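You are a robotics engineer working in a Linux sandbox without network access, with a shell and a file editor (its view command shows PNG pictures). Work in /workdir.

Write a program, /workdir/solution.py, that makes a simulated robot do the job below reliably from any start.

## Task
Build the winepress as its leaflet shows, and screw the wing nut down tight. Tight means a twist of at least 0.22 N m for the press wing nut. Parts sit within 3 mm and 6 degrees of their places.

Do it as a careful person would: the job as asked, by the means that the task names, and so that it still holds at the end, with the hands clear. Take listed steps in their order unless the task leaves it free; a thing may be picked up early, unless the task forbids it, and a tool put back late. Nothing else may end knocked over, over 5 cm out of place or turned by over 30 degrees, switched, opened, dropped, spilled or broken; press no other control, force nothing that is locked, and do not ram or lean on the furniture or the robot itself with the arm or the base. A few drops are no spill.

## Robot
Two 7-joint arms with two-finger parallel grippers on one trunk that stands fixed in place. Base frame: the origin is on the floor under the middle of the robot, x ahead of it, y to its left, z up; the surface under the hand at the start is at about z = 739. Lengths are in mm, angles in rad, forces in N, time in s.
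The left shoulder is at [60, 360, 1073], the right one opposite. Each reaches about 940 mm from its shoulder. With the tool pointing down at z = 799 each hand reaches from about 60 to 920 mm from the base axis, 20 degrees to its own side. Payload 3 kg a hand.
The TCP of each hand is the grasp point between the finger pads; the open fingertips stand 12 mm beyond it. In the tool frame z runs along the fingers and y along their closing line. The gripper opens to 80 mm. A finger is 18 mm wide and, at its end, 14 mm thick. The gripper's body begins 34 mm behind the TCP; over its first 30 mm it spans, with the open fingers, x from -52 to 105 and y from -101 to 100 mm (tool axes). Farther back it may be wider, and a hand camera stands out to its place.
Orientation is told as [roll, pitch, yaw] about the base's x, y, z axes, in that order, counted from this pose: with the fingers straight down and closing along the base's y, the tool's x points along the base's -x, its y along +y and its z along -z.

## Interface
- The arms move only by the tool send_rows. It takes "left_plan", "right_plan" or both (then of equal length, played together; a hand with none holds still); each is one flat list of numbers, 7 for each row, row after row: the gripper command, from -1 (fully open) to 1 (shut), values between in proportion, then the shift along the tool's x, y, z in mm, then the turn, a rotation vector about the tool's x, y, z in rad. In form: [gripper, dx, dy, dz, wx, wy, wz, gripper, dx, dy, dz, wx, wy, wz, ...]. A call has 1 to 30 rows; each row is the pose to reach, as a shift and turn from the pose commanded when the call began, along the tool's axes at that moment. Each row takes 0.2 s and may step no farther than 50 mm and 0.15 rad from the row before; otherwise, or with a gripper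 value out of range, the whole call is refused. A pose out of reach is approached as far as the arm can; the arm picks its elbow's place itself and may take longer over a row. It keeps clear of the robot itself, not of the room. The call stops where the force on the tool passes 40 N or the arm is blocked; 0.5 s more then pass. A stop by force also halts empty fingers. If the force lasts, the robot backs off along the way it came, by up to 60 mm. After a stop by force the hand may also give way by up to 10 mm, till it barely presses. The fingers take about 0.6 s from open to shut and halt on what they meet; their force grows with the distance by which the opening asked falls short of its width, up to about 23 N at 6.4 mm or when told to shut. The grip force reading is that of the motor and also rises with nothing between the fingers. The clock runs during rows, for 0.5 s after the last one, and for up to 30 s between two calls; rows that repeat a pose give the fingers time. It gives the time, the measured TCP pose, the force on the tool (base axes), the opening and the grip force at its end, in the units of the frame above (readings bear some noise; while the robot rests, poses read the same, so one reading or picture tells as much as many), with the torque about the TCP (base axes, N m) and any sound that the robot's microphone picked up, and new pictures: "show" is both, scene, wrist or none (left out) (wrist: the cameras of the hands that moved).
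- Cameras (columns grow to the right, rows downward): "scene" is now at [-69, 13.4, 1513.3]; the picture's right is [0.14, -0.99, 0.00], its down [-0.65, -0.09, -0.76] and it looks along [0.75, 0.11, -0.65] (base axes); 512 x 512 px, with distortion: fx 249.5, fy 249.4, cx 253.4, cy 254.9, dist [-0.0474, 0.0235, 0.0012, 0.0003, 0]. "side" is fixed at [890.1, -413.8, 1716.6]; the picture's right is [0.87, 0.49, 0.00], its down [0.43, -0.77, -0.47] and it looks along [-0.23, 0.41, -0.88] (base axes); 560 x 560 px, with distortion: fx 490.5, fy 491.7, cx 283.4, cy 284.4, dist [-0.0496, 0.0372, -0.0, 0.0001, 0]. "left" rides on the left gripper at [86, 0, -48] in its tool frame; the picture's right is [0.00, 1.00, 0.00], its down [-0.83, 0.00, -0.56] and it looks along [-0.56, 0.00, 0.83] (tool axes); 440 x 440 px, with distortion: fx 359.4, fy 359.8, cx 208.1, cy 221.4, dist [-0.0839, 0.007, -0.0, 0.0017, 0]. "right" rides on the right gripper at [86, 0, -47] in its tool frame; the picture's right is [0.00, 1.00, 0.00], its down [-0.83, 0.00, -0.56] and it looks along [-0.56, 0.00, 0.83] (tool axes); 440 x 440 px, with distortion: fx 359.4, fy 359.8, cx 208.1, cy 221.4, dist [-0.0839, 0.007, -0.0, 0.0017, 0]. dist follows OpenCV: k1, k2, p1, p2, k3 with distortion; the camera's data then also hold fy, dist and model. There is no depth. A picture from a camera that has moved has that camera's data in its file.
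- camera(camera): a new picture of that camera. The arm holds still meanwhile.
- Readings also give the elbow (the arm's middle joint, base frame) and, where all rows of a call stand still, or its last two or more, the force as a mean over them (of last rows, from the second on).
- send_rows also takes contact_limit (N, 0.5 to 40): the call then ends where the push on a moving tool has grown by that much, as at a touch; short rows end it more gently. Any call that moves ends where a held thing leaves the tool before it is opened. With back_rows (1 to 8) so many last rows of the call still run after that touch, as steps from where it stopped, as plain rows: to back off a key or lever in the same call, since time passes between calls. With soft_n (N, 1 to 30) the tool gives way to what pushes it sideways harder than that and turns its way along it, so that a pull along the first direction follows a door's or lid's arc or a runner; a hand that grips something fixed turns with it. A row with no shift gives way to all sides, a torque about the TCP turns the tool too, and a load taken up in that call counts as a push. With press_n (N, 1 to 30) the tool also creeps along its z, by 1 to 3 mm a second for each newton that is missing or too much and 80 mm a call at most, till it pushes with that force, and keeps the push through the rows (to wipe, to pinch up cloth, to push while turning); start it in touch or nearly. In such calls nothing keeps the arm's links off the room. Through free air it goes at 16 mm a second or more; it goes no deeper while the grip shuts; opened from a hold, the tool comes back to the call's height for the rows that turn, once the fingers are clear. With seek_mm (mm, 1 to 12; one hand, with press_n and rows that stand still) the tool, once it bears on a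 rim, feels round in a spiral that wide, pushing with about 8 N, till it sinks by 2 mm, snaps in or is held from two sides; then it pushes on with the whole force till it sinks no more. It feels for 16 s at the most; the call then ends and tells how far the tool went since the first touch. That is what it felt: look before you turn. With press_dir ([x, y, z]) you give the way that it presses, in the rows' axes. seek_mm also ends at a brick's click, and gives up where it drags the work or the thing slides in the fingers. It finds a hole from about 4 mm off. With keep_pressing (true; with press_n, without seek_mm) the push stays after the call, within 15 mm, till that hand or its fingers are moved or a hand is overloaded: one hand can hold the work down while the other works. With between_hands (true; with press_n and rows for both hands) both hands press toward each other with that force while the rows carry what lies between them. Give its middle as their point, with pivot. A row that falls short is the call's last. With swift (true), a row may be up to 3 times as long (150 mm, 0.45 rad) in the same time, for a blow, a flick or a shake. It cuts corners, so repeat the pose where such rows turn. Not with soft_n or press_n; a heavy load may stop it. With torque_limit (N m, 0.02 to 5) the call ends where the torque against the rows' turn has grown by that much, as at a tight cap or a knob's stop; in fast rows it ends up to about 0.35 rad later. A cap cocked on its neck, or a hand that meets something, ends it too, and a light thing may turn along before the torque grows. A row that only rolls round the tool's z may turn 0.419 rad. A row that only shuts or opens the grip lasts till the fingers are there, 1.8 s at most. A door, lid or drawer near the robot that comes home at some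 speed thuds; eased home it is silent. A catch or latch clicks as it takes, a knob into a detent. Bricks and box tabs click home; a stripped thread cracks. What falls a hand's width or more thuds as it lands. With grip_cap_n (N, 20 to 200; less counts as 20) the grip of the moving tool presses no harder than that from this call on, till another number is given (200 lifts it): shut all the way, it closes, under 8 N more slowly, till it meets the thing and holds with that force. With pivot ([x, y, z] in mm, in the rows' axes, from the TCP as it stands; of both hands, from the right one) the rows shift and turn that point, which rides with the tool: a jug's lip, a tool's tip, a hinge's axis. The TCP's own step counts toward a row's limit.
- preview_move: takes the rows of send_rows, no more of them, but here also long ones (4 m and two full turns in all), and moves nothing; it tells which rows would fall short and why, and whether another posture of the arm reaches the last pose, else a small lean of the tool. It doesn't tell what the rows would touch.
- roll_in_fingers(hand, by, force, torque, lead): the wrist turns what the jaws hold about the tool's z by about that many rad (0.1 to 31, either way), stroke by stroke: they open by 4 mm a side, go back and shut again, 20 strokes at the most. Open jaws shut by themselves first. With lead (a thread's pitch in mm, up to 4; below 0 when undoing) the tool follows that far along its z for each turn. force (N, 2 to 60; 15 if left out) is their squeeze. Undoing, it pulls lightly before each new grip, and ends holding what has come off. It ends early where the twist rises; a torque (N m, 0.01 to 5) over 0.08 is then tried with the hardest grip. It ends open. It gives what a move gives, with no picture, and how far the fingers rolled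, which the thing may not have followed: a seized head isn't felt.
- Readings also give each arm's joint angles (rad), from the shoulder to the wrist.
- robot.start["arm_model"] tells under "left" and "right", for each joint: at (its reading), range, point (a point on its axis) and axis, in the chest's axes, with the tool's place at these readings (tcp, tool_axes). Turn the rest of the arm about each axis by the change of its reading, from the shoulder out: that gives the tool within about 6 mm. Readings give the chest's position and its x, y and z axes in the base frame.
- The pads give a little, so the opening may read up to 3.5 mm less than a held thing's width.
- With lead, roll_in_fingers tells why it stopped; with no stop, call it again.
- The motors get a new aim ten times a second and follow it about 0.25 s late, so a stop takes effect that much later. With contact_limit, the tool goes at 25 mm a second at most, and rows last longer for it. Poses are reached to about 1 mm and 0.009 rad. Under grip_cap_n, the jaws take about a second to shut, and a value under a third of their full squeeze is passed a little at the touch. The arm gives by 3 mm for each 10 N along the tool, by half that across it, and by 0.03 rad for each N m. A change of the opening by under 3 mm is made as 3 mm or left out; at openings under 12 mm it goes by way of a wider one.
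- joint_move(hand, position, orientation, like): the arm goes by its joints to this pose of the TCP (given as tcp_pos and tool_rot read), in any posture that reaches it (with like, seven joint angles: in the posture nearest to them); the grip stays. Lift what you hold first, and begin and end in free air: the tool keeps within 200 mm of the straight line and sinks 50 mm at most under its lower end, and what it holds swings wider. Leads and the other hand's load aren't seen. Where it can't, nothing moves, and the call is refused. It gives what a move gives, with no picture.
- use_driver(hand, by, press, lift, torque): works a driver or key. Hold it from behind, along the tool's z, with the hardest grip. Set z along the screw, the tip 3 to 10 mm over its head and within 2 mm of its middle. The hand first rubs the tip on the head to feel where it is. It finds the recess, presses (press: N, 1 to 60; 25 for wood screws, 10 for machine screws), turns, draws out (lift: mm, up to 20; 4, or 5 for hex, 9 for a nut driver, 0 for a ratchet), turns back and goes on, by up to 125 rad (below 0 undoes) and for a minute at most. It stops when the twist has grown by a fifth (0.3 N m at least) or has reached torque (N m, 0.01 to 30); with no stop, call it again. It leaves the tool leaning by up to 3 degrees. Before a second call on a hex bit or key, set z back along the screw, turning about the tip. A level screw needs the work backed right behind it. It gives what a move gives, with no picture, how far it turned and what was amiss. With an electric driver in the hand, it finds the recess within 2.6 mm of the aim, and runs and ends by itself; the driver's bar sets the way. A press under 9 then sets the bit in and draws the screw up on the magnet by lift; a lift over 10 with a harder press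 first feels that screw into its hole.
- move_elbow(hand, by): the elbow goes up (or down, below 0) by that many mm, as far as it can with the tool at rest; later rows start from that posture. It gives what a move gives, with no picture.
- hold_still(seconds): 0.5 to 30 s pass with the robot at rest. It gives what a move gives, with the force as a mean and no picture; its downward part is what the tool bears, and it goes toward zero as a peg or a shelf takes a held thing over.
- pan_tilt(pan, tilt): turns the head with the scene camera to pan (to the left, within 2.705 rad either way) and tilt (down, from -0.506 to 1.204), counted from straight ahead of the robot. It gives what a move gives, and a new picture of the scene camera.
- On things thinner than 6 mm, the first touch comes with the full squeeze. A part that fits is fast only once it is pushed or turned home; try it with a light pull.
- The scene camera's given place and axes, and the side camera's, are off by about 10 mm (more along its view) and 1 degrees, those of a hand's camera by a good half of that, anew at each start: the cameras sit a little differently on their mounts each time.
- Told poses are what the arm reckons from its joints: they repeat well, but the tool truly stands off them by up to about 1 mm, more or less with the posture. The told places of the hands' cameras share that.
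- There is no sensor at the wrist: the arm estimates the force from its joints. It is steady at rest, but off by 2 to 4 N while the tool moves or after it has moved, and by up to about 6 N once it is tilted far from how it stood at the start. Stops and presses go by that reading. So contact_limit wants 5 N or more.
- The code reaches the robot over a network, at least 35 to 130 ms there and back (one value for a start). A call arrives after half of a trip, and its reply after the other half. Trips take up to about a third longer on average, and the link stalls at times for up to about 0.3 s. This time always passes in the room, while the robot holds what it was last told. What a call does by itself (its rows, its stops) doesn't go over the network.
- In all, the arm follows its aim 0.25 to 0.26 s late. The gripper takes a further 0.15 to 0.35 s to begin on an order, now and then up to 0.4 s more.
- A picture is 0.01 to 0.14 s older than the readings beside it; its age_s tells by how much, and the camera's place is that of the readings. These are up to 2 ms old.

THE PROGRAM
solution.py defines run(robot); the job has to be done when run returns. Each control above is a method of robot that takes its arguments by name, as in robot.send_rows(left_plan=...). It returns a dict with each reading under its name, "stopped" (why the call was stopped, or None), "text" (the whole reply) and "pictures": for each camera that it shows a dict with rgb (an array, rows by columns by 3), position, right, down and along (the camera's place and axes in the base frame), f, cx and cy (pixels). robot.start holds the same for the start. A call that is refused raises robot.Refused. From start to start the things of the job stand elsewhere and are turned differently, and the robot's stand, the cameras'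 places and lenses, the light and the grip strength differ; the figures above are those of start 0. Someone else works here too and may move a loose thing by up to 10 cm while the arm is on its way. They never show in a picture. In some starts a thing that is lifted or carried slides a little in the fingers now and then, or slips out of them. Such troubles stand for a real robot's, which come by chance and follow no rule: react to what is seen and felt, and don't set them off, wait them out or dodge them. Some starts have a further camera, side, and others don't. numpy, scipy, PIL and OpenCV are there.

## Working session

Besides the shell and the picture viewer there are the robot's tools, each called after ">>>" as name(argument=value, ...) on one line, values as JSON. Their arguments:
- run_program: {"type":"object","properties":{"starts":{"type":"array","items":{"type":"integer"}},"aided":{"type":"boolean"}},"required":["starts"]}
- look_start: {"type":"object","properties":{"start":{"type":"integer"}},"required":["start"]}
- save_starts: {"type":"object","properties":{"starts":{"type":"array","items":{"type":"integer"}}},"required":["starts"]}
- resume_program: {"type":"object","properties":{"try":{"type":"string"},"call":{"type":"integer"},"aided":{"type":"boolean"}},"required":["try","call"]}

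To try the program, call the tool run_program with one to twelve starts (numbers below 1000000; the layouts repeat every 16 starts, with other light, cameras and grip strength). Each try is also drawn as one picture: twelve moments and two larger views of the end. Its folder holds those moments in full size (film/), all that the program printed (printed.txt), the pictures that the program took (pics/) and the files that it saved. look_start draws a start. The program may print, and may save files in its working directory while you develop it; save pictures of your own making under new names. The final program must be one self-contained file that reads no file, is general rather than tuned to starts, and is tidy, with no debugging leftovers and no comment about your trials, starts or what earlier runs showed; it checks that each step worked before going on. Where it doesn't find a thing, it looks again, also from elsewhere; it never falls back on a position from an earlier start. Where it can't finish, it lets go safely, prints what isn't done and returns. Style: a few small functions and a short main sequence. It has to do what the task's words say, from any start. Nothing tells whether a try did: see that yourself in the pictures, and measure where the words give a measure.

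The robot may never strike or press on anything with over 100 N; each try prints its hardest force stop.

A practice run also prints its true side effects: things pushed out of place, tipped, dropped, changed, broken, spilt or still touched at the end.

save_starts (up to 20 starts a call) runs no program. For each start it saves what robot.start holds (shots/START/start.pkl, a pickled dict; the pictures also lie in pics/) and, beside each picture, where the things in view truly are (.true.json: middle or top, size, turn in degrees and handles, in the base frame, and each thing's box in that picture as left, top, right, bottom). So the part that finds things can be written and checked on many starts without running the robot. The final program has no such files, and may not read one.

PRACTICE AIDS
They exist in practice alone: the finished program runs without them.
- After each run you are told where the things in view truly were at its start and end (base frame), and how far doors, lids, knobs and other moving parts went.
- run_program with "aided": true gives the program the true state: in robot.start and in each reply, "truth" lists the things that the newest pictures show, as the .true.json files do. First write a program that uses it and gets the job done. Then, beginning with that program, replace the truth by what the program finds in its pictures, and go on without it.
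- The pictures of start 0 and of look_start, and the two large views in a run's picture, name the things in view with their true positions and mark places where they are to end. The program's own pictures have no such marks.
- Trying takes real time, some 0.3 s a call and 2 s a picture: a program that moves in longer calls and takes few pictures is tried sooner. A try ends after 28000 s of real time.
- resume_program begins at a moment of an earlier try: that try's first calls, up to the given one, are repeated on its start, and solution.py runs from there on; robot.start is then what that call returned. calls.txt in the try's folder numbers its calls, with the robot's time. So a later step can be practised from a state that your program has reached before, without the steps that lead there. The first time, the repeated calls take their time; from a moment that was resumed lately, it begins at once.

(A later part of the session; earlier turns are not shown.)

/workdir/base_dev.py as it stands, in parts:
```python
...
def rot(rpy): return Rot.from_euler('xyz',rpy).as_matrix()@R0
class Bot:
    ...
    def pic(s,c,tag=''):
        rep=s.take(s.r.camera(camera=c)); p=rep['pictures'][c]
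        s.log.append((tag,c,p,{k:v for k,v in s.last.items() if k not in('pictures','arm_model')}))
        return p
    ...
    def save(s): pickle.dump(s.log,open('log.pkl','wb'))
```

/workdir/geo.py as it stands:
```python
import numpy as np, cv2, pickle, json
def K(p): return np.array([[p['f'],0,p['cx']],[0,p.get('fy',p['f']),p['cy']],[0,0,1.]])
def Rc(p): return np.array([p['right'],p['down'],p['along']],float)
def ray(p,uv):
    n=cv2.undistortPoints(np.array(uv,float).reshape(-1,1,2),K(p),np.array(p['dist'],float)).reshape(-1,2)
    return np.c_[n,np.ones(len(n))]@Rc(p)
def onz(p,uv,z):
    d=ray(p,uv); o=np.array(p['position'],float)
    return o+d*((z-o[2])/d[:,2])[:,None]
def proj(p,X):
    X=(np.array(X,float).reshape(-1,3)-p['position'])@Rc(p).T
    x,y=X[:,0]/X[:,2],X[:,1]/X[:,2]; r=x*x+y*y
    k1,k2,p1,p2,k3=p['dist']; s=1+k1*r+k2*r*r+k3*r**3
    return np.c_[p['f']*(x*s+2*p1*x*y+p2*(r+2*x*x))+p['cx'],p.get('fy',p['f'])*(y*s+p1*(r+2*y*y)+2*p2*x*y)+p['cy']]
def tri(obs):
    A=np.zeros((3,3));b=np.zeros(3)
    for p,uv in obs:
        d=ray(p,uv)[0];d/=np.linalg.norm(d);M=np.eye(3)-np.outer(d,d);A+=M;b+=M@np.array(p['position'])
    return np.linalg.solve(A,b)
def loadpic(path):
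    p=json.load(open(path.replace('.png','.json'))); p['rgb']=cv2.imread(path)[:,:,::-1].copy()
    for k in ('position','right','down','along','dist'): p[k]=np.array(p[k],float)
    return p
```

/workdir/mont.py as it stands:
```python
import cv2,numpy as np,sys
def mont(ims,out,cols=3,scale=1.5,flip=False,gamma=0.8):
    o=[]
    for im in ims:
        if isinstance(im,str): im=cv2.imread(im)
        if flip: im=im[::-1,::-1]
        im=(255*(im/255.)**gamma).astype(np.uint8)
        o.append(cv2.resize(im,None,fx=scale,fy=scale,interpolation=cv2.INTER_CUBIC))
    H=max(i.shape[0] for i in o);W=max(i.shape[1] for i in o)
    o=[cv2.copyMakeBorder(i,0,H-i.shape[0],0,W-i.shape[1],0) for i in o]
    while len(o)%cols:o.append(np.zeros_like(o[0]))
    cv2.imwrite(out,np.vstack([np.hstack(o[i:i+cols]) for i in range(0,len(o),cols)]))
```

View /workdir/v/a.png

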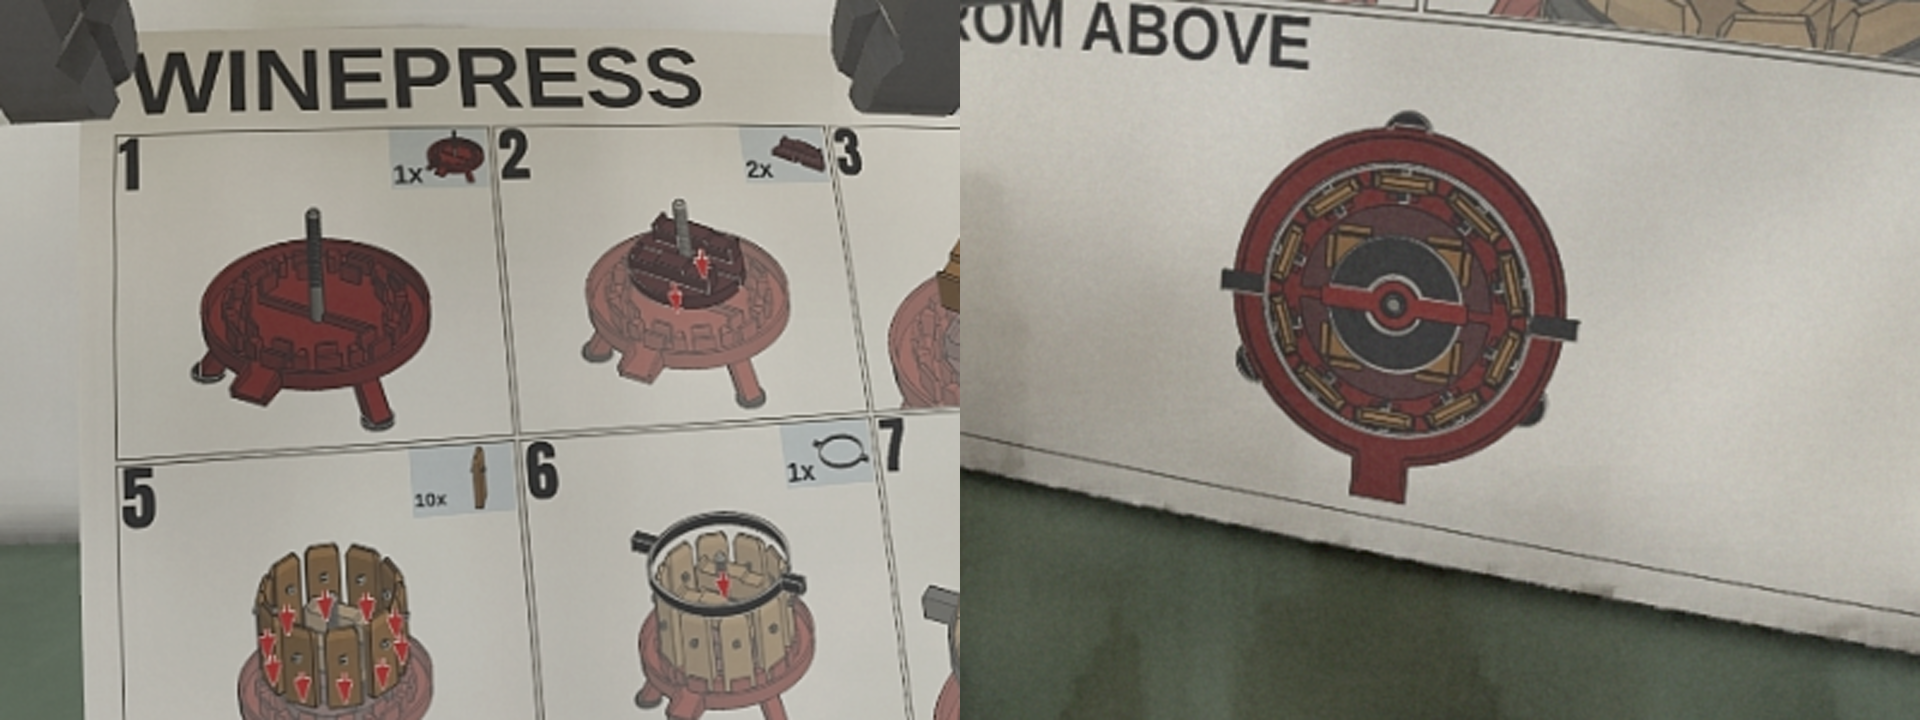

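View /workdir/v/b.png

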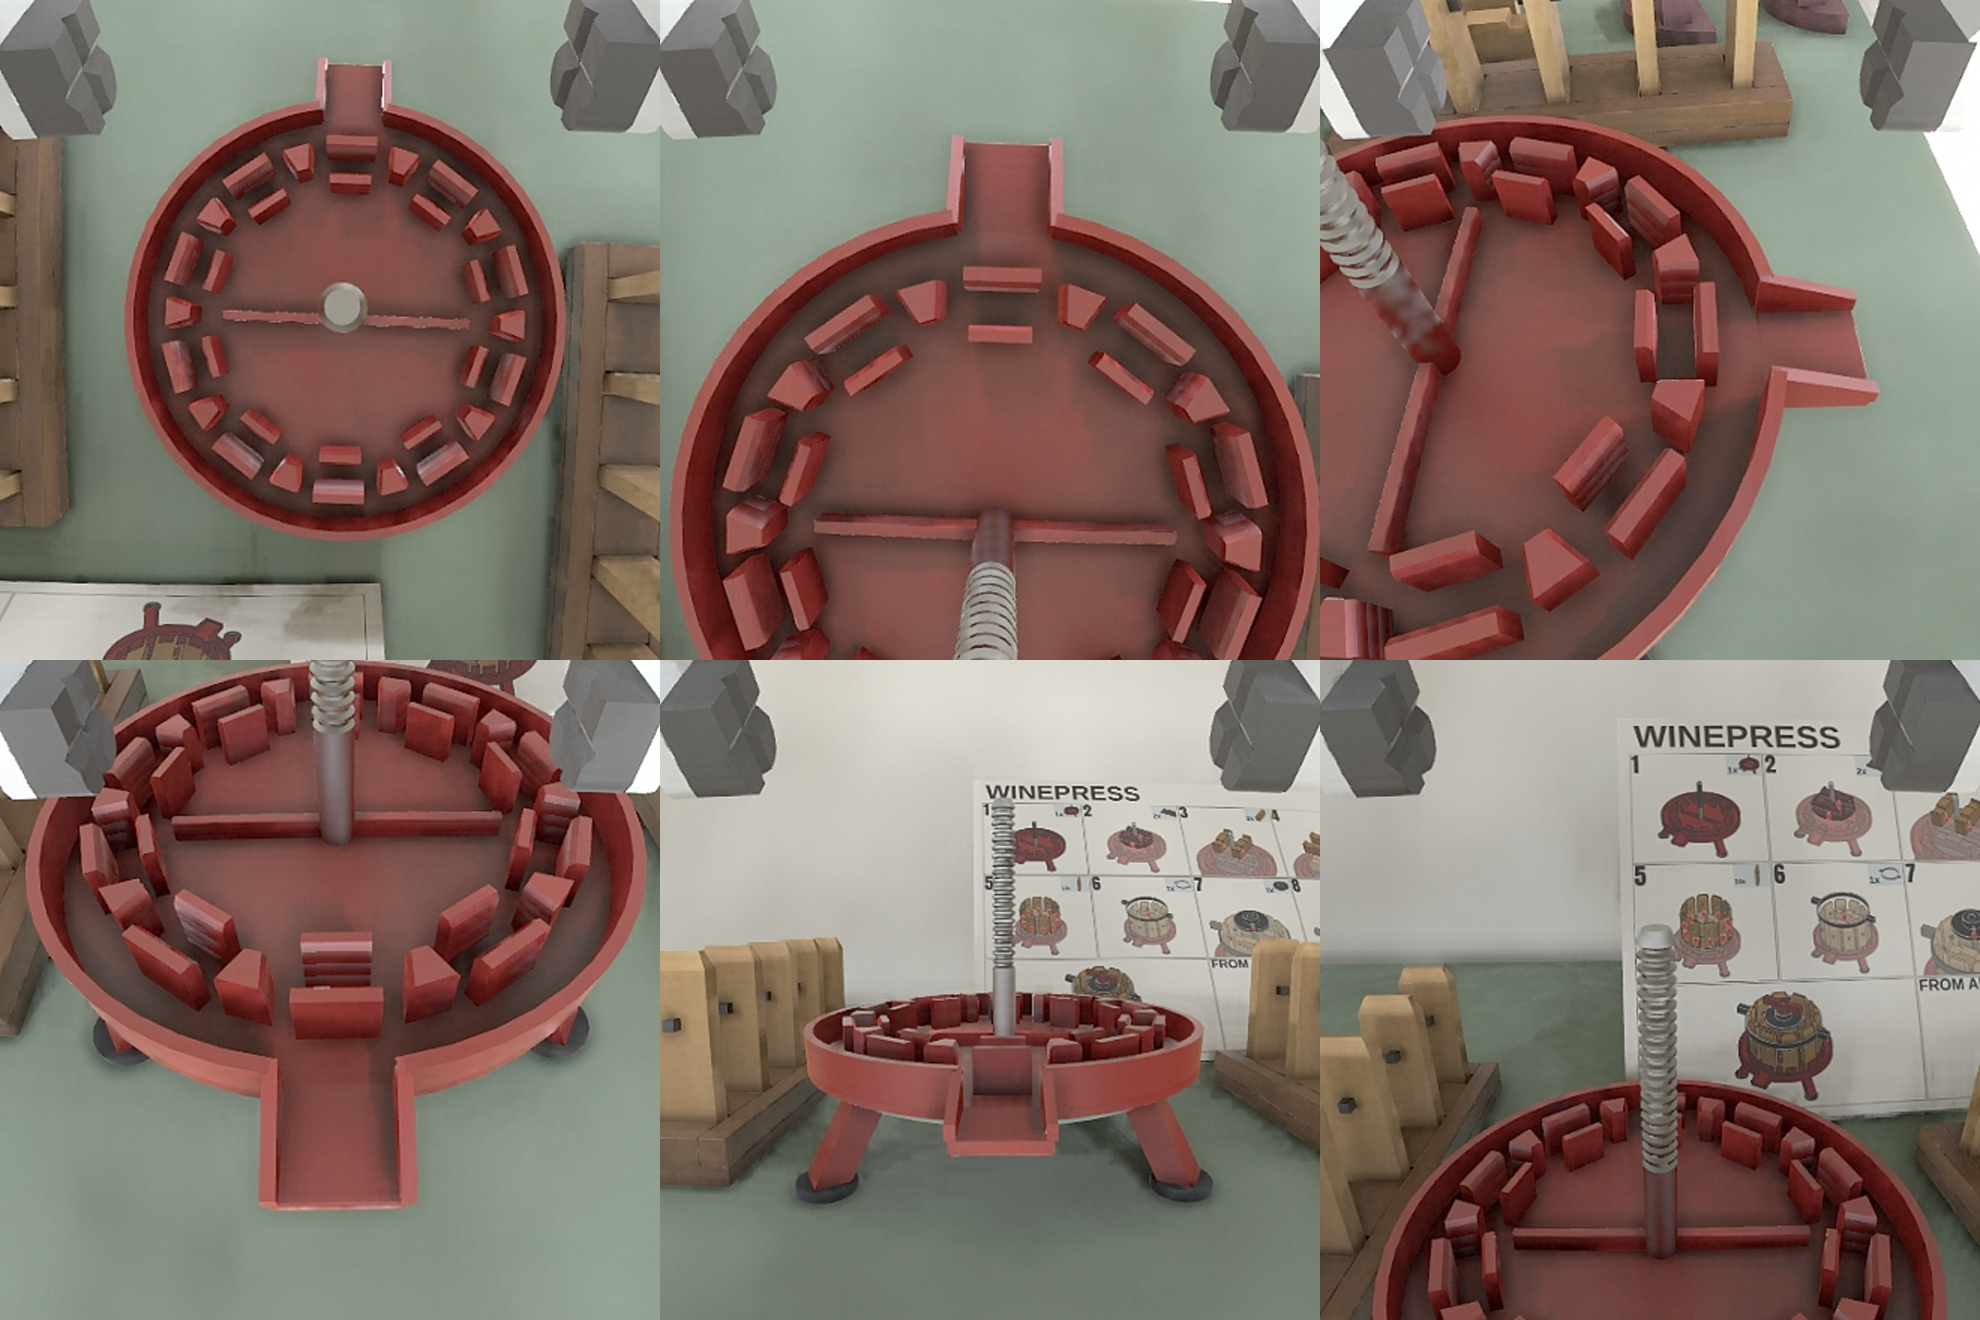

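View /workdir/v/c.png

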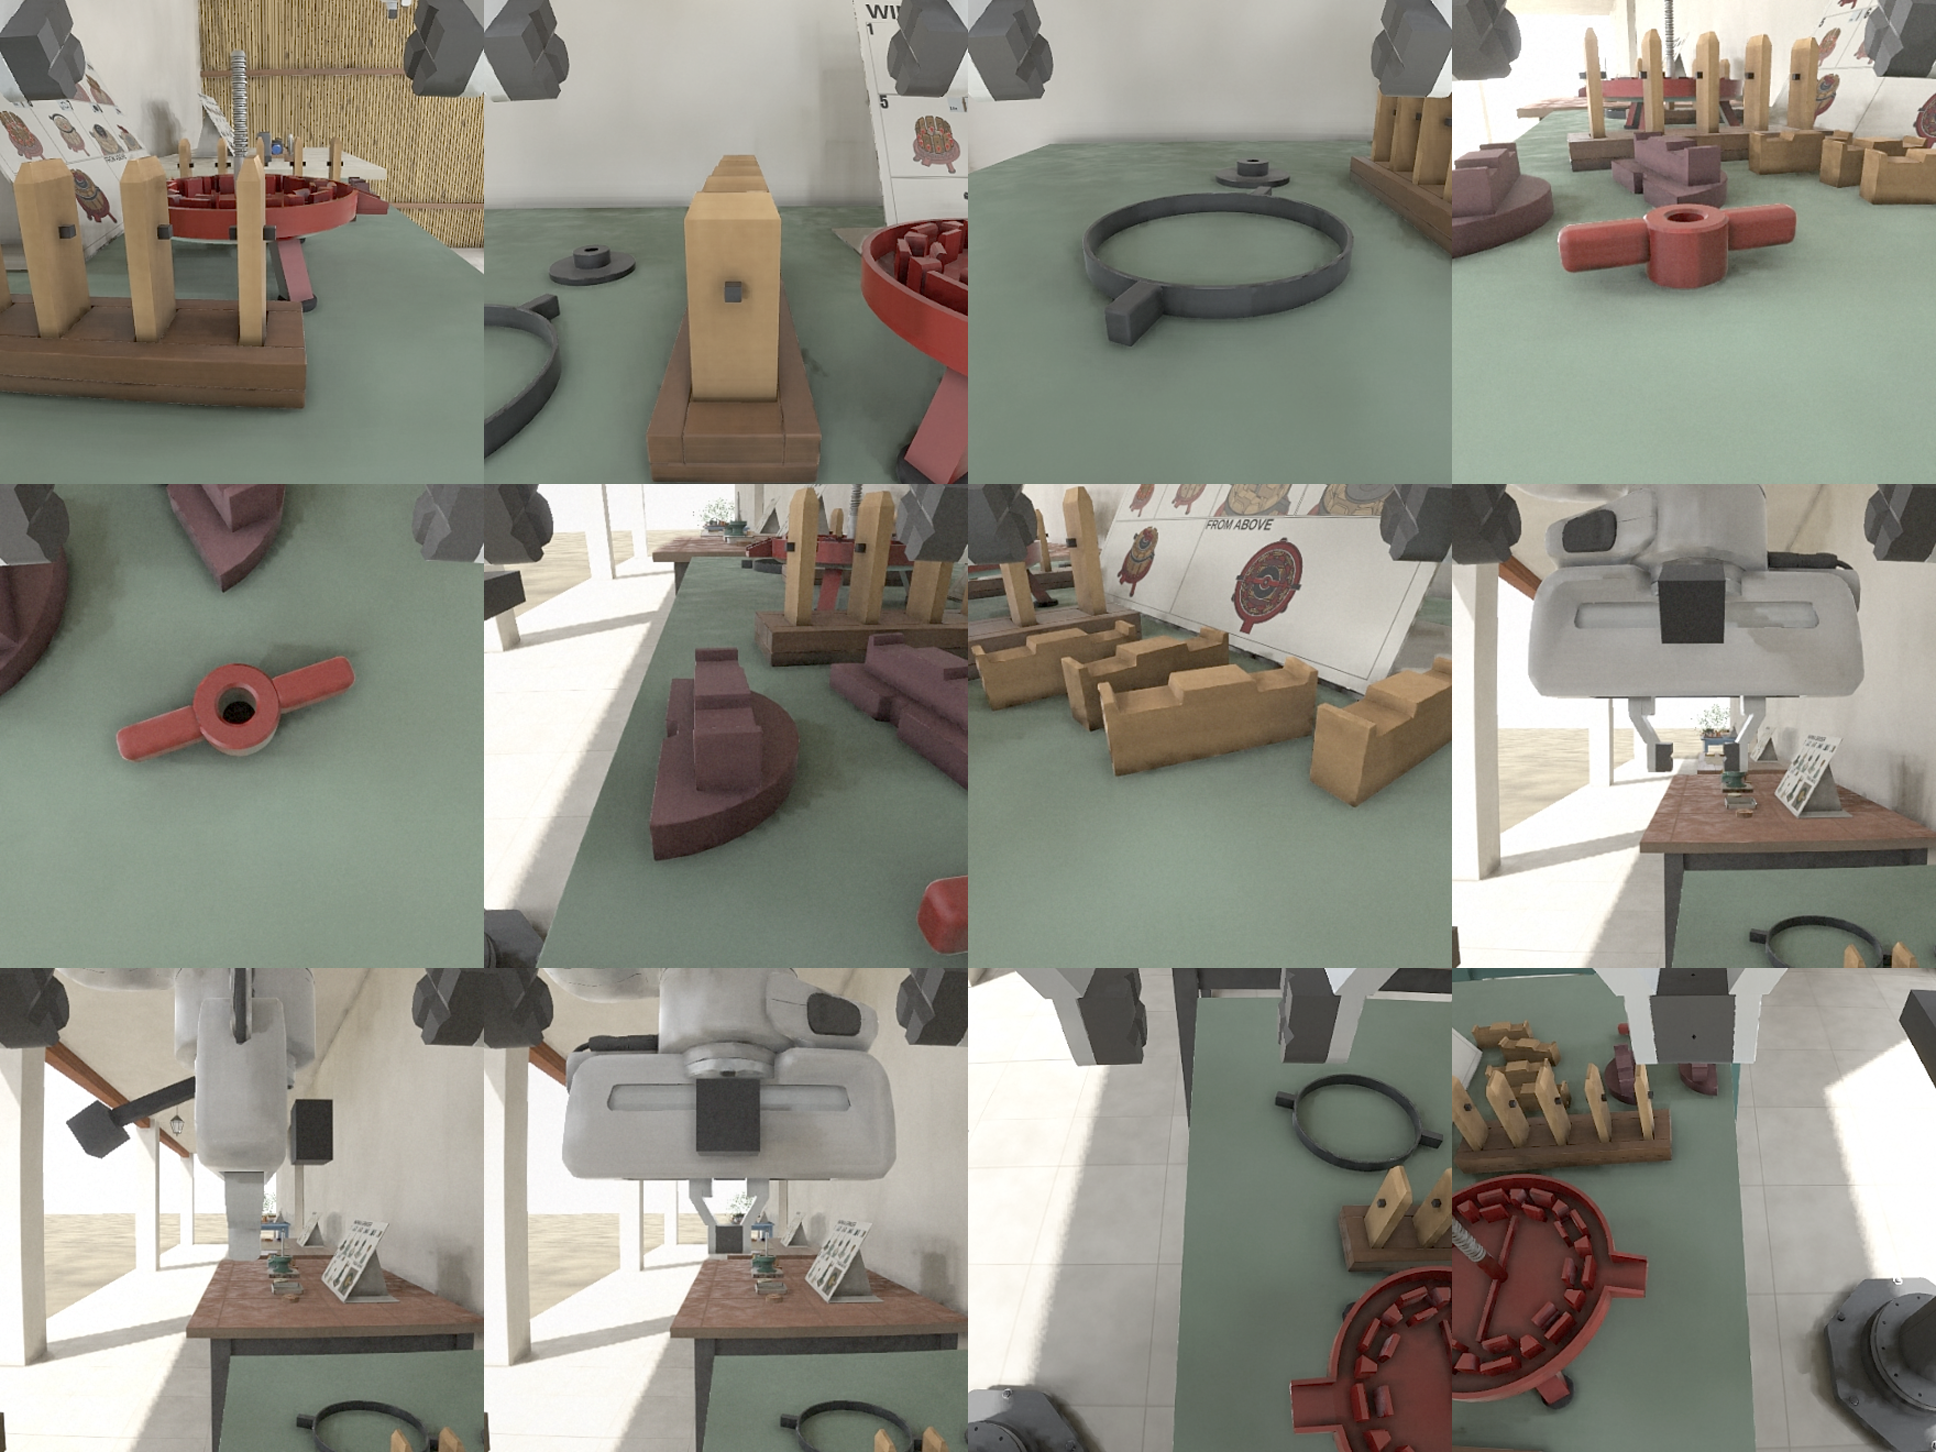

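```bash
cd /workdir; cat > ba.py <<'EOF'
from geo import *
from scipy.optimize import least_squares
from scipy.spatial.transform import Rotation as Rot
L=pickle.load(open('runs/003_start0/log.pkl','rb'))+pickle.load(open('runs/002_start0/log.pkl','rb'))
sift=cv2.SIFT_create(contrastThreshold=0.015)
F=[]
for l in L:
    g=cv2.resize(cv2.cvtColor(l[2]['rgb'],cv2.COLOR_RGB2GRAY),None,fx=2,fy=2,interpolation=cv2.INTER_CUBIC)
    m=np.full(g.shape,255,np.uint8); m[680:,:200]=0; m[680:,700:]=0
    k,d=sift.detectAndCompute(g,m); F.append(((np.array([p.pt for p in k])-0.25+0.5)/2-0.5,d))
M=[]
bf=cv2.BFMatcher()
for i in range(len(L)):
  for j in range(i):
    pi,pj=L[i][2],L[j][2]
    if np.linalg.norm(pi['position']-pj['position'])<40 or L[i][0][:4]=='fing' or L[j][0][:4]=='fing':continue
    ms=[a for a,b in bf.knnMatch(F[i][1],F[j][1],k=2) if a.distance<0.7*b.distance]
    if len(ms)<8: continue
    u=F[i][0][[a.queryIdx for a in ms]];v=F[j][0][[a.trainIdx for a in ms]]
    M.append((i,j,u,v))
def cam(l,x):
    p=dict(l[2]); c=x[:6] if l[1]=='left' else x[6:12]
    R=Rc(p); p['position']=p['position']+c[:3]@R
    R2=Rot.from_rotvec(c[3:]).as_matrix().T@R; p['right'],p['down'],p['along']=R2
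    return p
def res(x,split=False):
    C=[cam(l,x) for l in L]; out=[]
    for i,j,u,v in M:
        a=ray(C[i],u);b=ray(C[j],v);t=C[j]['position']-C[i]['position'];t/=np.linalg.norm(t)
        n1=np.cross(t,a);n2=np.cross(t,b)
        e=(n1*b).sum(1)/np.sqrt((n1**2).sum(1)+(n2**2).sum(1))*359
        out.append(e)
    return out if split else np.concatenate(out)
x=np.zeros(12)
for s in (4,1,.4):
    r=least_squares(res,x,loss='cauchy',f_scale=s,x_scale=[1,1,1,.003,.003,.003]*2);x=r.x
    print(np.round(x,4),len(r.fun),np.median(abs(r.fun)))
np.save('cal0.npy',x)
EOF
python3 ba.py
```

```text
[-2.1608e+00  1.5266e+00  2.4971e+00  5.3000e-03  3.7000e-03  8.1000e-03
 -1.3974e+00 -3.2704e+00  9.9231e+00  5.5000e-03 -6.1000e-03  7.2000e-03] 51620 33.57658591359741
[-2.16910e+00  1.66620e+00  3.25880e+00  3.40000e-03  3.40000e-03
  8.90000e-03 -2.03680e+00 -2.74850e+00  1.02681e+01  5.30000e-03
 -4.70000e-03  7.70000e-03] 51620 33.63165857839907
[-2.09730e+00  1.70560e+00  3.29830e+00  2.70000e-03  3.10000e-03
  9.10000e-03 -1.99630e+00 -2.65870e+00  1.01085e+01  5.00000e-03
 -4.60000e-03  7.90000e-03] 51620 33.63210577588937
```

```bash
cd /workdir; cat >> ba.py <<'EOF'
E=res(x,True); M2=[]
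for (i,j,u,v),e in zip(M,E):
    k=abs(e)<1.5
    if k.mean()>0.4 and k.sum()>=8: M2.append((i,j,u[k],v[k]))
M=M2
r=least_squares(res,x,loss='cauchy',f_scale=.3,x_scale=[1,1,1,.003,.003,.003]*2);x=r.x
print(len(M),np.round(x,4),len(r.fun),np.median(abs(r.fun)))
np.save('cal0.npy',x)
pickle.dump([(l[0],l[1],cam(l,x),l[3]) for l in L],open('L0.pkl','wb'))
# tool-frame camera place
from base_dev import rot
for l in L[:3]+L[25:28]:
    h=l[1];R=rot(l[3][h+'_tool_rot']);print(h,np.round(R.T@(l[2]['position']-l[3][h+'_tcp_pos']),2),np.round(R.T@l[2]['along'],4),np.round(R.T@l[2]['right'],4))
EOF
python3 ba.py
```

```text
[-2.1608e+00  1.5266e+00  2.4971e+00  5.3000e-03  3.7000e-03  8.1000e-03
 -1.3974e+00 -3.2704e+00  9.9231e+00  5.5000e-03 -6.1000e-03  7.2000e-03] 51620 33.57658591359741
[-2.16910e+00  1.66620e+00  3.25880e+00  3.40000e-03  3.40000e-03
  8.90000e-03 -2.03680e+00 -2.74850e+00  1.02681e+01  5.30000e-03
 -4.70000e-03  7.70000e-03] 51620 33.63165857839907
[-2.09730e+00  1.70560e+00  3.29830e+00  2.70000e-03  3.10000e-03
  9.10000e-03 -1.99630e+00 -2.65870e+00  1.01085e+01  5.00000e-03
 -4.60000e-03  7.90000e-03] 51620 33.63210577588937
180 [-1.8939e+00  2.4833e+00  3.2524e+00  1.5000e-03  2.6000e-03  9.5000e-03
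 -1.7432e+00 -1.8198e+00  9.7712e+00  4.5000e-03 -4.9000e-03  8.4000e-03] 13953 0.288998375376976
left [ 86.29  -0.24 -47.52] [-0.5622  0.      0.8269] [-8.e-04  1.e+00 -7.e-04]
left [ 8.67e+01 -4.00e-02 -4.68e+01] [-0.5617  0.0011  0.8274] [-0.0015  1.     -0.0022]
left [ 85.69   0.26 -46.86] [-5.633e-01 -1.000e-04  8.263e-01] [-1.4e-03  1.0e+00 -7.0e-04]
right [ 85.17   1.5  -47.61] [-0.5633  0.0014  0.8263] [ 3.0e-04  1.0e+00 -1.5e-03]
right [ 85.25   0.6  -47.84] [-0.5632  0.001   0.8264] [2.7e-03 1.0e+00 6.0e-04]
right [ 84.92  -0.14 -47.3 ] [-0.5619 -0.0029  0.8273] [-0.0022  0.9999  0.0021]
```

```bash
cd /workdir; cat > ortho.py <<'EOF'
from geo import *
L=pickle.load(open('L0.pkl','rb'))
def warp(p,O,U,V,nu,nv):
    a,b=np.meshgrid(np.arange(nu),np.arange(nv)); X=np.array(O)+a[...,None]*np.array(U)+b[...,None]*np.array(V)
    uv=proj(p,X.reshape(-1,3)).reshape(nv,nu,2).astype(np.float32)
    return cv2.remap(p['rgb'],uv[...,0],uv[...,1],cv2.INTER_CUBIC)
def grid(im,x0,y0,s,step=10):
    im=(255*(im[:,:,::-1]/255.)**0.65).astype(np.uint8).copy();o=im.copy()
    for k in range(-400,1200,step):
        a=int(round((k-x0)/s[0]));b=int(round((k-y0)/s[1]))
        cv2.line(o,(a,0),(a,im.shape[0]),(255,255,0),1);cv2.line(o,(0,b),(im.shape[1],b),(255,255,0),1)
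    im=cv2.addWeighted(im,.75,o,.25,0)
    for k in range(-400,1200,step):
        a=int(round((k-x0)/s[0]));b=int(round((k-y0)/s[1]))
        cv2.putText(im,str(k),(a,10),0,.33,(0,255,255));cv2.putText(im,str(k),(0,b),0,.33,(0,255,255))
    return im
if __name__=='__main__':
    ids=[2,4,5,7,8,9,10,11]
    a,b=np.meshgrid(np.arange(280),np.arange(280)); r=np.hypot(a-140,b-140)
    for z in range(784,812,2):
        m=np.mean([warp(L[i][2],[724-140,100-140,z],[1,0,0],[0,1,0],280,280).astype(float) for i in ids],0)
        g=sum(cv2.Sobel(m,-1,dx,1-dx)**2 for dx in (0,1)).sum(2)
        print(z,[int(g[(r>lo)&(r<hi)].mean()) for lo,hi in ((10,52),(55,64),(72,85),(92,110))])
EOF
python3 ortho.py
```

```text
784 [974, 1460, 2573, 2649]
786 [976, 1529, 2466, 2654]
788 [994, 1583, 2375, 2710]
790 [1037, 1670, 2383, 2861]
792 [1038, 1720, 2483, 3072]
794 [1100, 1746, 2610, 3345]
796 [1139, 1760, 2685, 3662]
798 [1219, 1867, 2893, 3898]
800 [1287, 1925, 2890, 4075]
802 [1352, 1988, 2951, 4297]
804 [1242, 2046, 3284, 4551]
806 [1473, 2294, 3816, 5033]
808 [1776, 2748, 4566, 5813]
810 [1492, 3448, 5882, 6860]
```

```bash
cd /workdir; sed -i 's/range(784,812,2)/range(809,820,1)/' ortho.py; python3 ortho.py; python3 -c "
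from ortho import *
ids=[2,4,5,7,8,9,10,11]
m=np.median([warp(L[i][2],[724-140,100-115,813],[.25,0,0],[0,.25,0],1040,920).astype(float) for i in ids],0)
cv2.imwrite('v/a.png',grid(m,724-140,100-115,(.25,.25)))
"
```

```text
809 [1677, 3047, 5105, 6372]
810 [1492, 3448, 5882, 6860]
811 [1336, 3952, 6719, 7095]
812 [1242, 4539, 7490, 7277]
813 [1191, 5283, 8228, 7568]
814 [1227, 6162, 9126, 7728]
815 [1252, 7241, 10123, 7173]
816 [1291, 8402, 11397, 6088]
817 [1276, 9229, 12405, 5059]
818 [1264, 8897, 12155, 4334]
819 [1273, 7399, 10377, 3820]
```

View /workdir/v/a.png

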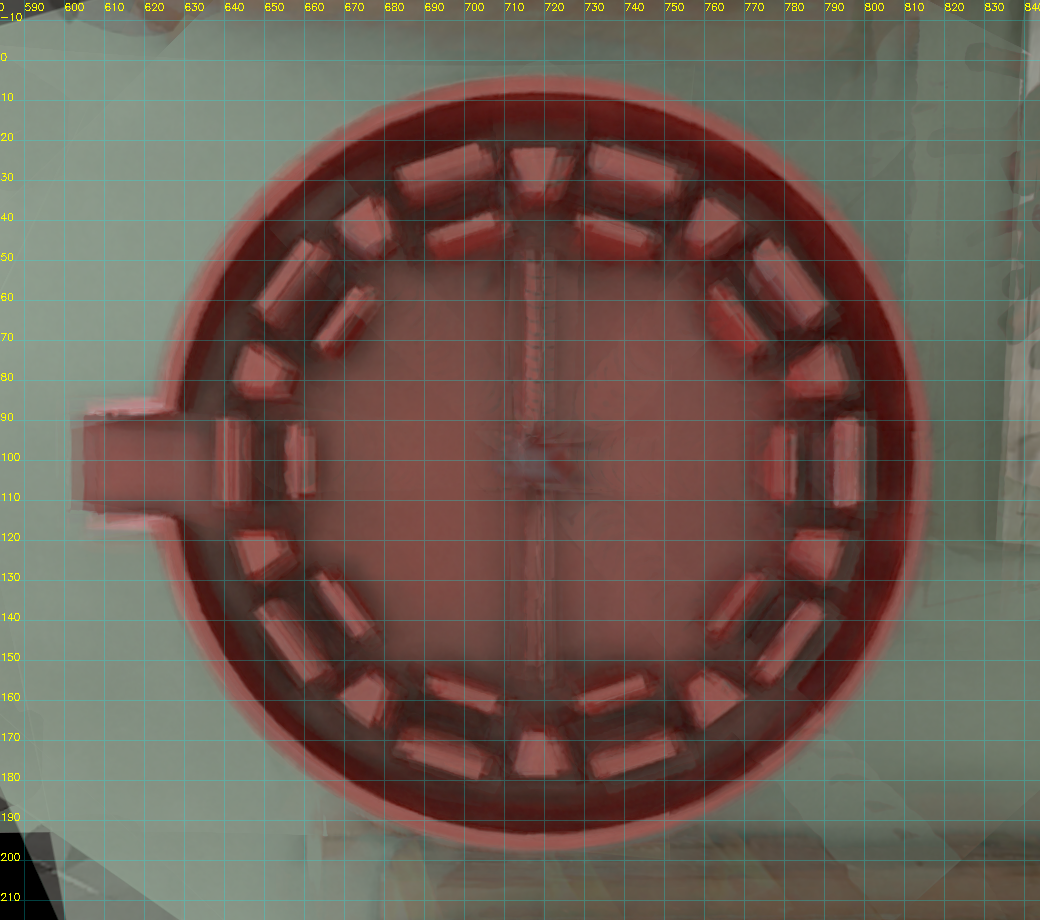

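```bash
cd /workdir; cat > eng.py <<'EOF'
import numpy as np, cv2
from scipy.spatial import ConvexHull
from scipy.spatial.transform import Rotation as Rot

def spin(w): return Rot.from_rotvec(w).as_matrix()
def frame(p=(0,0,0),R=np.eye(3)):
    T=np.eye(4); T[:3,:3]=R; T[:3,3]=p; return T
def upright(x,y,z,yaw): return frame((x,y,z),spin([0,0,yaw]))
def apply(T,P): return np.asarray(P,float)@T[:3,:3].T+T[:3,3]
def nudge(d): return frame(d[:3],spin(d[3:]))
inv=np.linalg.inv

def loft(*levels): return np.array([(x,y,z) for z,x0,x1,y0,y1 in levels for x in (x0,x1) for y in (y0,y1)],float)
def box(x0,x1,y0,y1,z0,z1): return loft((z0,x0,x1,y0,y1),(z1,x0,x1,y0,y1))
def lathe(*levels,n=36,span=(0,2*np.pi)):
    a=np.linspace(*span,n+1)
    if span[1]-span[0]>6.28: a=a[:-1]
    return np.array([(r*np.cos(t),r*np.sin(t),z) for z,r in levels for t in a])
def turned(V,a): return V@spin([0,0,a]).T
def ring(r0,r1,z0,z1,n=36,span=(0,2*np.pi)):
    a=np.linspace(*span,n+1)
    return [lathe((z0,r0),(z0,r1),(z1,r0),(z1,r1),n=1,span=a[i:i+2]) for i in range(n)]

class Shape:
    def __init__(self,solids,blind=(),pitch=2.5):
        self.solids=list(solids)+list(blind)
        hulls=[ConvexHull(V) for V in self.solids]
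        planes=[h.equations[np.unique(np.round(h.equations,4),axis=0,return_index=True)[1]] for h in hulls]
        self.planes=np.vstack(planes); self.first=np.cumsum([0]+[len(p) for p in planes[:-1]])
        self.V=np.vstack(self.solids)
        rows=[];off=0
        for h in hulls[:len(solids)]:
            for f,(tri,nb) in enumerate(zip(h.simplices,h.neighbors)):
                for k,g in enumerate(nb):
                    n1,n2=h.equations[f,:3],h.equations[g,:3]
                    if g>f and n1@n2<0.9999:
                        a,b=np.delete(tri,k); n=int(round(np.linalg.norm(h.points[a]-h.points[b])/pitch))
                        rows+=[(a+off,b+off,(i+.5)/n,*n1,*n2) for i in range(n)]
            off+=len(h.points)
        r=np.array(rows); a,b,t=r[:,0].astype(int),r[:,1].astype(int),r[:,2:3]
        P=self.V[a]*(1-t)+self.V[b]*t; n1,n2=r[:,3:6],r[:,6:9]
        c=(n1*n2).sum(1)[:,None]
        u1,u2=(n2-c*n1)/np.sqrt(1-c*c),(n1-c*n2)/np.sqrt(1-c*c)
        crease=c[:,0]<0.93
        free=~(self.inside(P+.6*u1-.04*n1)|self.inside(P+.6*u2-.04*n2)|self.inside(P+.15*(n1+n2)))
        self.ab=(a[free],b[free],t[free])
        D=self.V[b]-self.V[a]
        self.P,self.D,self.n1,self.n2,self.crease=P[free],(D/np.linalg.norm(D,axis=1)[:,None])[free],n1[free],n2[free],crease[free]
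    def inside(self,P,margin=0.):
        return (np.maximum.reduceat(P@self.planes[:,:3].T+self.planes[:,3],self.first,axis=1)<margin).any(1)
    def hides(self,eye,P):
        if not len(P): return np.zeros(0,bool)
        a=(P@self.planes[:,:3].T+self.planes[:,3]+.08).astype(np.float32); b=(self.planes[:,:3]@eye+self.planes[:,3]).astype(np.float32)
        with np.errstate(divide='ignore',invalid='ignore'): t=a/(a-b)
        lo=np.maximum.reduceat(np.where(a>0,np.where(b>0,9,t),0),self.first,axis=1)
        hi=np.minimum.reduceat(np.where((a<=0)&(b>0),t,1),self.first,axis=1)
        return (lo<hi).any(1)

class View:
    def __init__(self,pic):
        self.told=frame(pic['position'],np.array([pic['right'],pic['down'],pic['along']]).T)
        u,_,vt=np.linalg.svd(self.told[:3,:3]); self.told[:3,:3]=u@vt
        self.T=self.told.copy()
        self.f=np.array([pic['f'],pic.get('fy',pic['f'])]); self.c=np.array([pic['cx'],pic['cy']]); self.dist=np.array(pic.get('dist',np.zeros(5)),float)
        self.rgb=pic['rgb']; self.size=np.array(self.rgb.shape[1::-1])
        self.log=cv2.GaussianBlur(np.log(self.rgb.astype(np.float32)+12),(0,0),.7)
    def project(self,X,T=None):
        T=self.T if T is None else T
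        X=(X-T[:3,3])@T[:3,:3]; z=np.maximum(X[...,2],1e-3)
        x,y=np.clip(X[...,0]/z,-1.5,1.5),np.clip(X[...,1]/z,-1.5,1.5); r=x*x+y*y
        k1,k2,p1,p2,k3=self.dist; s=1+r*(k1+r*(k2+r*k3))
        return np.stack([x*s+2*p1*x*y+p2*(r+2*x*x),y*s+p1*(r+2*y*y)+2*p2*x*y],-1)*self.f+self.c
    def within(self,uv,m=3): return ((uv>m)&(uv<self.size-1-m)).all(-1)
    def visible(self,shape,T,others=()):
        eye=apply(inv(T),self.T[:3,3]); d=eye-shape.P; d/=np.linalg.norm(d,axis=1)[:,None]
        f1,f2=(d*shape.n1).sum(1),(d*shape.n2).sum(1)
        k=np.where(shape.crease,np.maximum(f1,f2)>.12,f1*f2<0)&self.within(self.project(apply(T,shape.P)))
        k=np.flatnonzero(k); k=k[~shape.hides(eye,shape.P[k])]
        for s,U in others:
            W=inv(U); k=k[~s.hides(apply(W,self.T[:3,3]),apply(W@T,shape.P[k]))]
        return k
    def edges(self,X,D,reach):
        uv=self.project(X); t=self.project(X+.5*D)-uv; t/=np.linalg.norm(t,axis=1)[:,None]+1e-9
        n=t[:,::-1]*[-1,1]; s=np.arange(-reach-1,reach+1.1,.5)
        prof=0
        for a in (-1.3,0,1.3):
            q=((uv+a*t)[:,None]+s[:,None]*n[:,None]).astype(np.float32)
            prof=prof+cv2.remap(self.log,q[...,0],q[...,1],cv2.INTER_CUBIC,borderMode=cv2.BORDER_REPLICATE)/3
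        g=prof[:,2:]-prof[:,:-2]; m=g.mean(2,keepdims=True)
        g=np.sqrt(m[...,0]**2+4*((g-m)**2).sum(2)); s=s[2:-2]
        a,b,c=g[:,:-2],g[:,1:-1],g[:,2:]
        score=np.where((b>=a)&(b>c),np.sqrt(b)*np.exp(-.7*(s/reach)**2),0); i=score.argmax(1); r=np.arange(len(i))
        a,b,c=a[r,i],b[r,i],c[r,i]
        off=s[i]+.25*(a-c)/np.minimum(a-2*b+c,-1e-6)
        w=np.clip((b-.012)/.05,0,1)*(score[r,i]>0)
        return uv+np.where(w>0,off,0)[:,None]*n,n,w

def draw(v,items,scale=2,flip=True,crop=None):
    im=cv2.resize((255*(v.rgb[:,:,::-1]/255.)**.7).astype(np.uint8),None,fx=scale,fy=scale,interpolation=cv2.INTER_CUBIC)
    pts=[]
    for s,T in items:
        k=v.visible(s,T,[o for o in items if o[1] is not T])
        uv=(v.project(apply(T,s.P[k]))+.5)*scale-.5; pts.append(uv)
        for p in uv: cv2.circle(im,tuple(np.round(p*8).astype(int)),6,(255,255,0),-1,cv2.LINE_AA,3)
    if crop:
        c=np.vstack(pts).mean(0).astype(int) if len(np.vstack(pts)) else np.array([0,0]); c=np.clip(c,crop//2,len(im)-crop//2); im=im[c[1]-crop//2:c[1]+crop//2,c[0]-crop//2:c[0]+crop//2]
    return im[::-1,::-1].copy() if flip else im
EOF
cat > dims.py <<'EOF'
from eng import *
import pickle,sys
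from mont import mont
L=pickle.load(open('L0.pkl','rb'))
def fitdims(fn,D,ids,poses,fixed=(),viewsig=(.5,.5,.5,.002,.002,.002),reaches=(6,5,4,3,3,2,2,2),others=(),zfix=True):
    names=[k for k in D if k not in fixed]; D=dict(D); poses=np.array(poses,float)
    V=[View(L[i][2]) for i in ids]; dv=np.zeros((len(V),6)); nd=len(names); npo=poses.size
    for reach in reaches:
        S=Shape(*fn(D)); a,b,t=S.ab
        dP=[]
        for k in names:
            W=np.vstack(sum(map(list,fn({**D,k:D[k]+.01})),[])); dP.append(W[a]*(1-t)+W[b]*t-S.P)
        Js=[];rs=[];ws=[]
        for j,v in enumerate(V):
          v.T=v.told@nudge(dv[j])
          for m,po in enumerate(poses):
            T=upright(*po); k=v.visible(S,T,list(others)+[(S,upright(*q)) for mm,q in enumerate(poses) if mm!=m])
            if len(k)<5: continue
            X=apply(T,S.P[k]); q,n,w=v.edges(X,S.D[k]@T[:3,:3].T,reach); uv=v.project(X)
            J=np.zeros((len(k),nd+npo+6*len(V))); f=lambda u:((u-uv)*n).sum(1)
            for i in range(nd): J[:,i]=f(v.project(apply(T,S.P[k]+dP[i][k])))/.01
            for i in range(4): J[:,nd+4*m+i]=f(v.project(apply(upright(*(po+np.eye(4)[i]*1e-4)),S.P[k])))/1e-4
            for i in range(6): J[:,nd+npo+6*j+i]=f(v.project(X,v.T@nudge(np.eye(6)[i]*1e-4)))/1e-4
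            Js.append(J);rs.append(f(q));ws.append(w)
        J,r,w=np.vstack(Js),np.concatenate(rs),np.concatenate(ws)
        pr=np.r_[np.full(nd,.3),np.tile([.1,.1,1e4 if zfix else .1,.1],len(poses)),np.tile(8/np.array(viewsig)**2,len(V))]
        x0=np.r_[np.zeros(nd+npo),dv.ravel()]; x=np.zeros(len(pr))
        for it in range(6):
            W=w/(1+((r-J@x)/(reach*.25))**2)
            x=np.linalg.solve(J.T@(W[:,None]*J)+np.diag(pr),J.T@(W*r)-pr*x0)
        for i,k in enumerate(names): D[k]+=x[i]
        poses+=x[nd:nd+npo].reshape(-1,4); dv+=x[nd+npo:].reshape(-1,6)
    print('median',np.median(abs(r-J@x)[w>0]),len(r)); print({k:round(float(v),2) for k,v in D.items()}); print(np.round(poses*[1,1,1,57.296],2))
    print('view rms',np.round(np.sqrt((dv**2).mean(0)),4))
    return D,poses,V,Shape(*fn(D))
def base(d):
    g=type('o',(),d)
    S=ring(g.ri,g.ro,g.zb,g.zr,40,(-np.pi+.15,np.pi-.15))
    for k in range(10):
        a=k*np.pi/5
        S+=[turned(loft((g.zf,g.i0,g.i1-.01,-g.iw,g.iw),(g.zs-g.ch,g.i0,g.i1,-g.iw,g.iw),(g.zs,g.i0,g.i1-g.c,-g.iw,g.iw)),a),
            turned(loft((g.zf,g.o0,g.o1,-g.ow,g.ow),(g.zs-g.ch,g.o0,g.o1,-g.ow,g.ow),(g.zs,g.o0+g.c,g.o1,-g.ow,g.ow)),a),
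            turned(np.array([(x,s*(y+e),z) for z,e in((g.zf,g.e),(g.zs-g.ch,g.e),(g.zs,0)) for x,y in((g.w0,g.wa),(g.w1,g.wb)) for s in(-1,1)]),a+np.pi/10)]
    S+=[box(-g.rw,g.rw,-g.rl,g.rl,g.zf,g.zrib),lathe((g.zf,g.sr),(g.zt-g.sc,g.sr),(g.zt,g.st),n=18)]
    for s in(-1,1): S+=[np.array([(x,s*y,z) for y in(g.si,g.so) for x,z in((-93,g.zr),(-93,g.zb),(-g.sl,g.sz1),(-g.sl,g.sz0))])]
    return S,[lathe((g.zb,g.ri+1),(g.zf,g.ri+1))]
if __name__=='__main__':
    D=dict(ri=93,ro=97,zb=793,zr=813.5,zf=799,zs=817,i0=58,i1=64,iw=8,o0=75,o1=81,ow=11,ch=5,c=2,w0=65,w1=77,wa=2,wb=6,e=2,rw=2,rl=54,zrib=808,sr=6,zt=922,sc=4,st=4,si=12,so=15,sl=118,sz1=800,sz0=787)
    D,p,V,S=fitdims(base,D,list(range(2,16)),[[718.7,100.7,0,-.015]],fixed=('ch',))
    mont([draw(V[i],[(S,upright(*p[0]))]) for i in (9,11,12,13)],'v/a.png',2,1,gamma=1)
EOF
time python3 dims.py
```

```text
median 0.23599298689576076 24409
{'ri': 92.96, 'ro': 97.07, 'zb': 795.88, 'zr': 813.16, 'zf': 800.28, 'zs': 816.22, 'i0': 58.3, 'i1': 63.82, 'iw': 8.98, 'o0': 77.04, 'o1': 79.28, 'ow': 11.22, 'ch': 5.0, 'c': 2.23, 'w0': 66.67, 'w1': 77.39, 'wa': 2.35, 'wb': 5.69, 'e': 1.17, 'rw': 1.99, 'rl': 55.23, 'zrib': 805.9, 'sr': 5.98, 'zt': 921.99, 'sc': 4.54, 'st': 4.21, 'si': 13.23, 'so': 13.22, 'sl': 120.93, 'sz1': 803.13, 'sz0': 786.89}
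[[ 7.1921e+02  1.0064e+02  0.0000e+00 -7.0000e-02]]
view rms [3.876e-01 6.759e-01 5.058e-01 1.900e-03 1.000e-03 5.000e-04]
real	0m7.557s
user	0m13.655s
sys	0m0.353s
```

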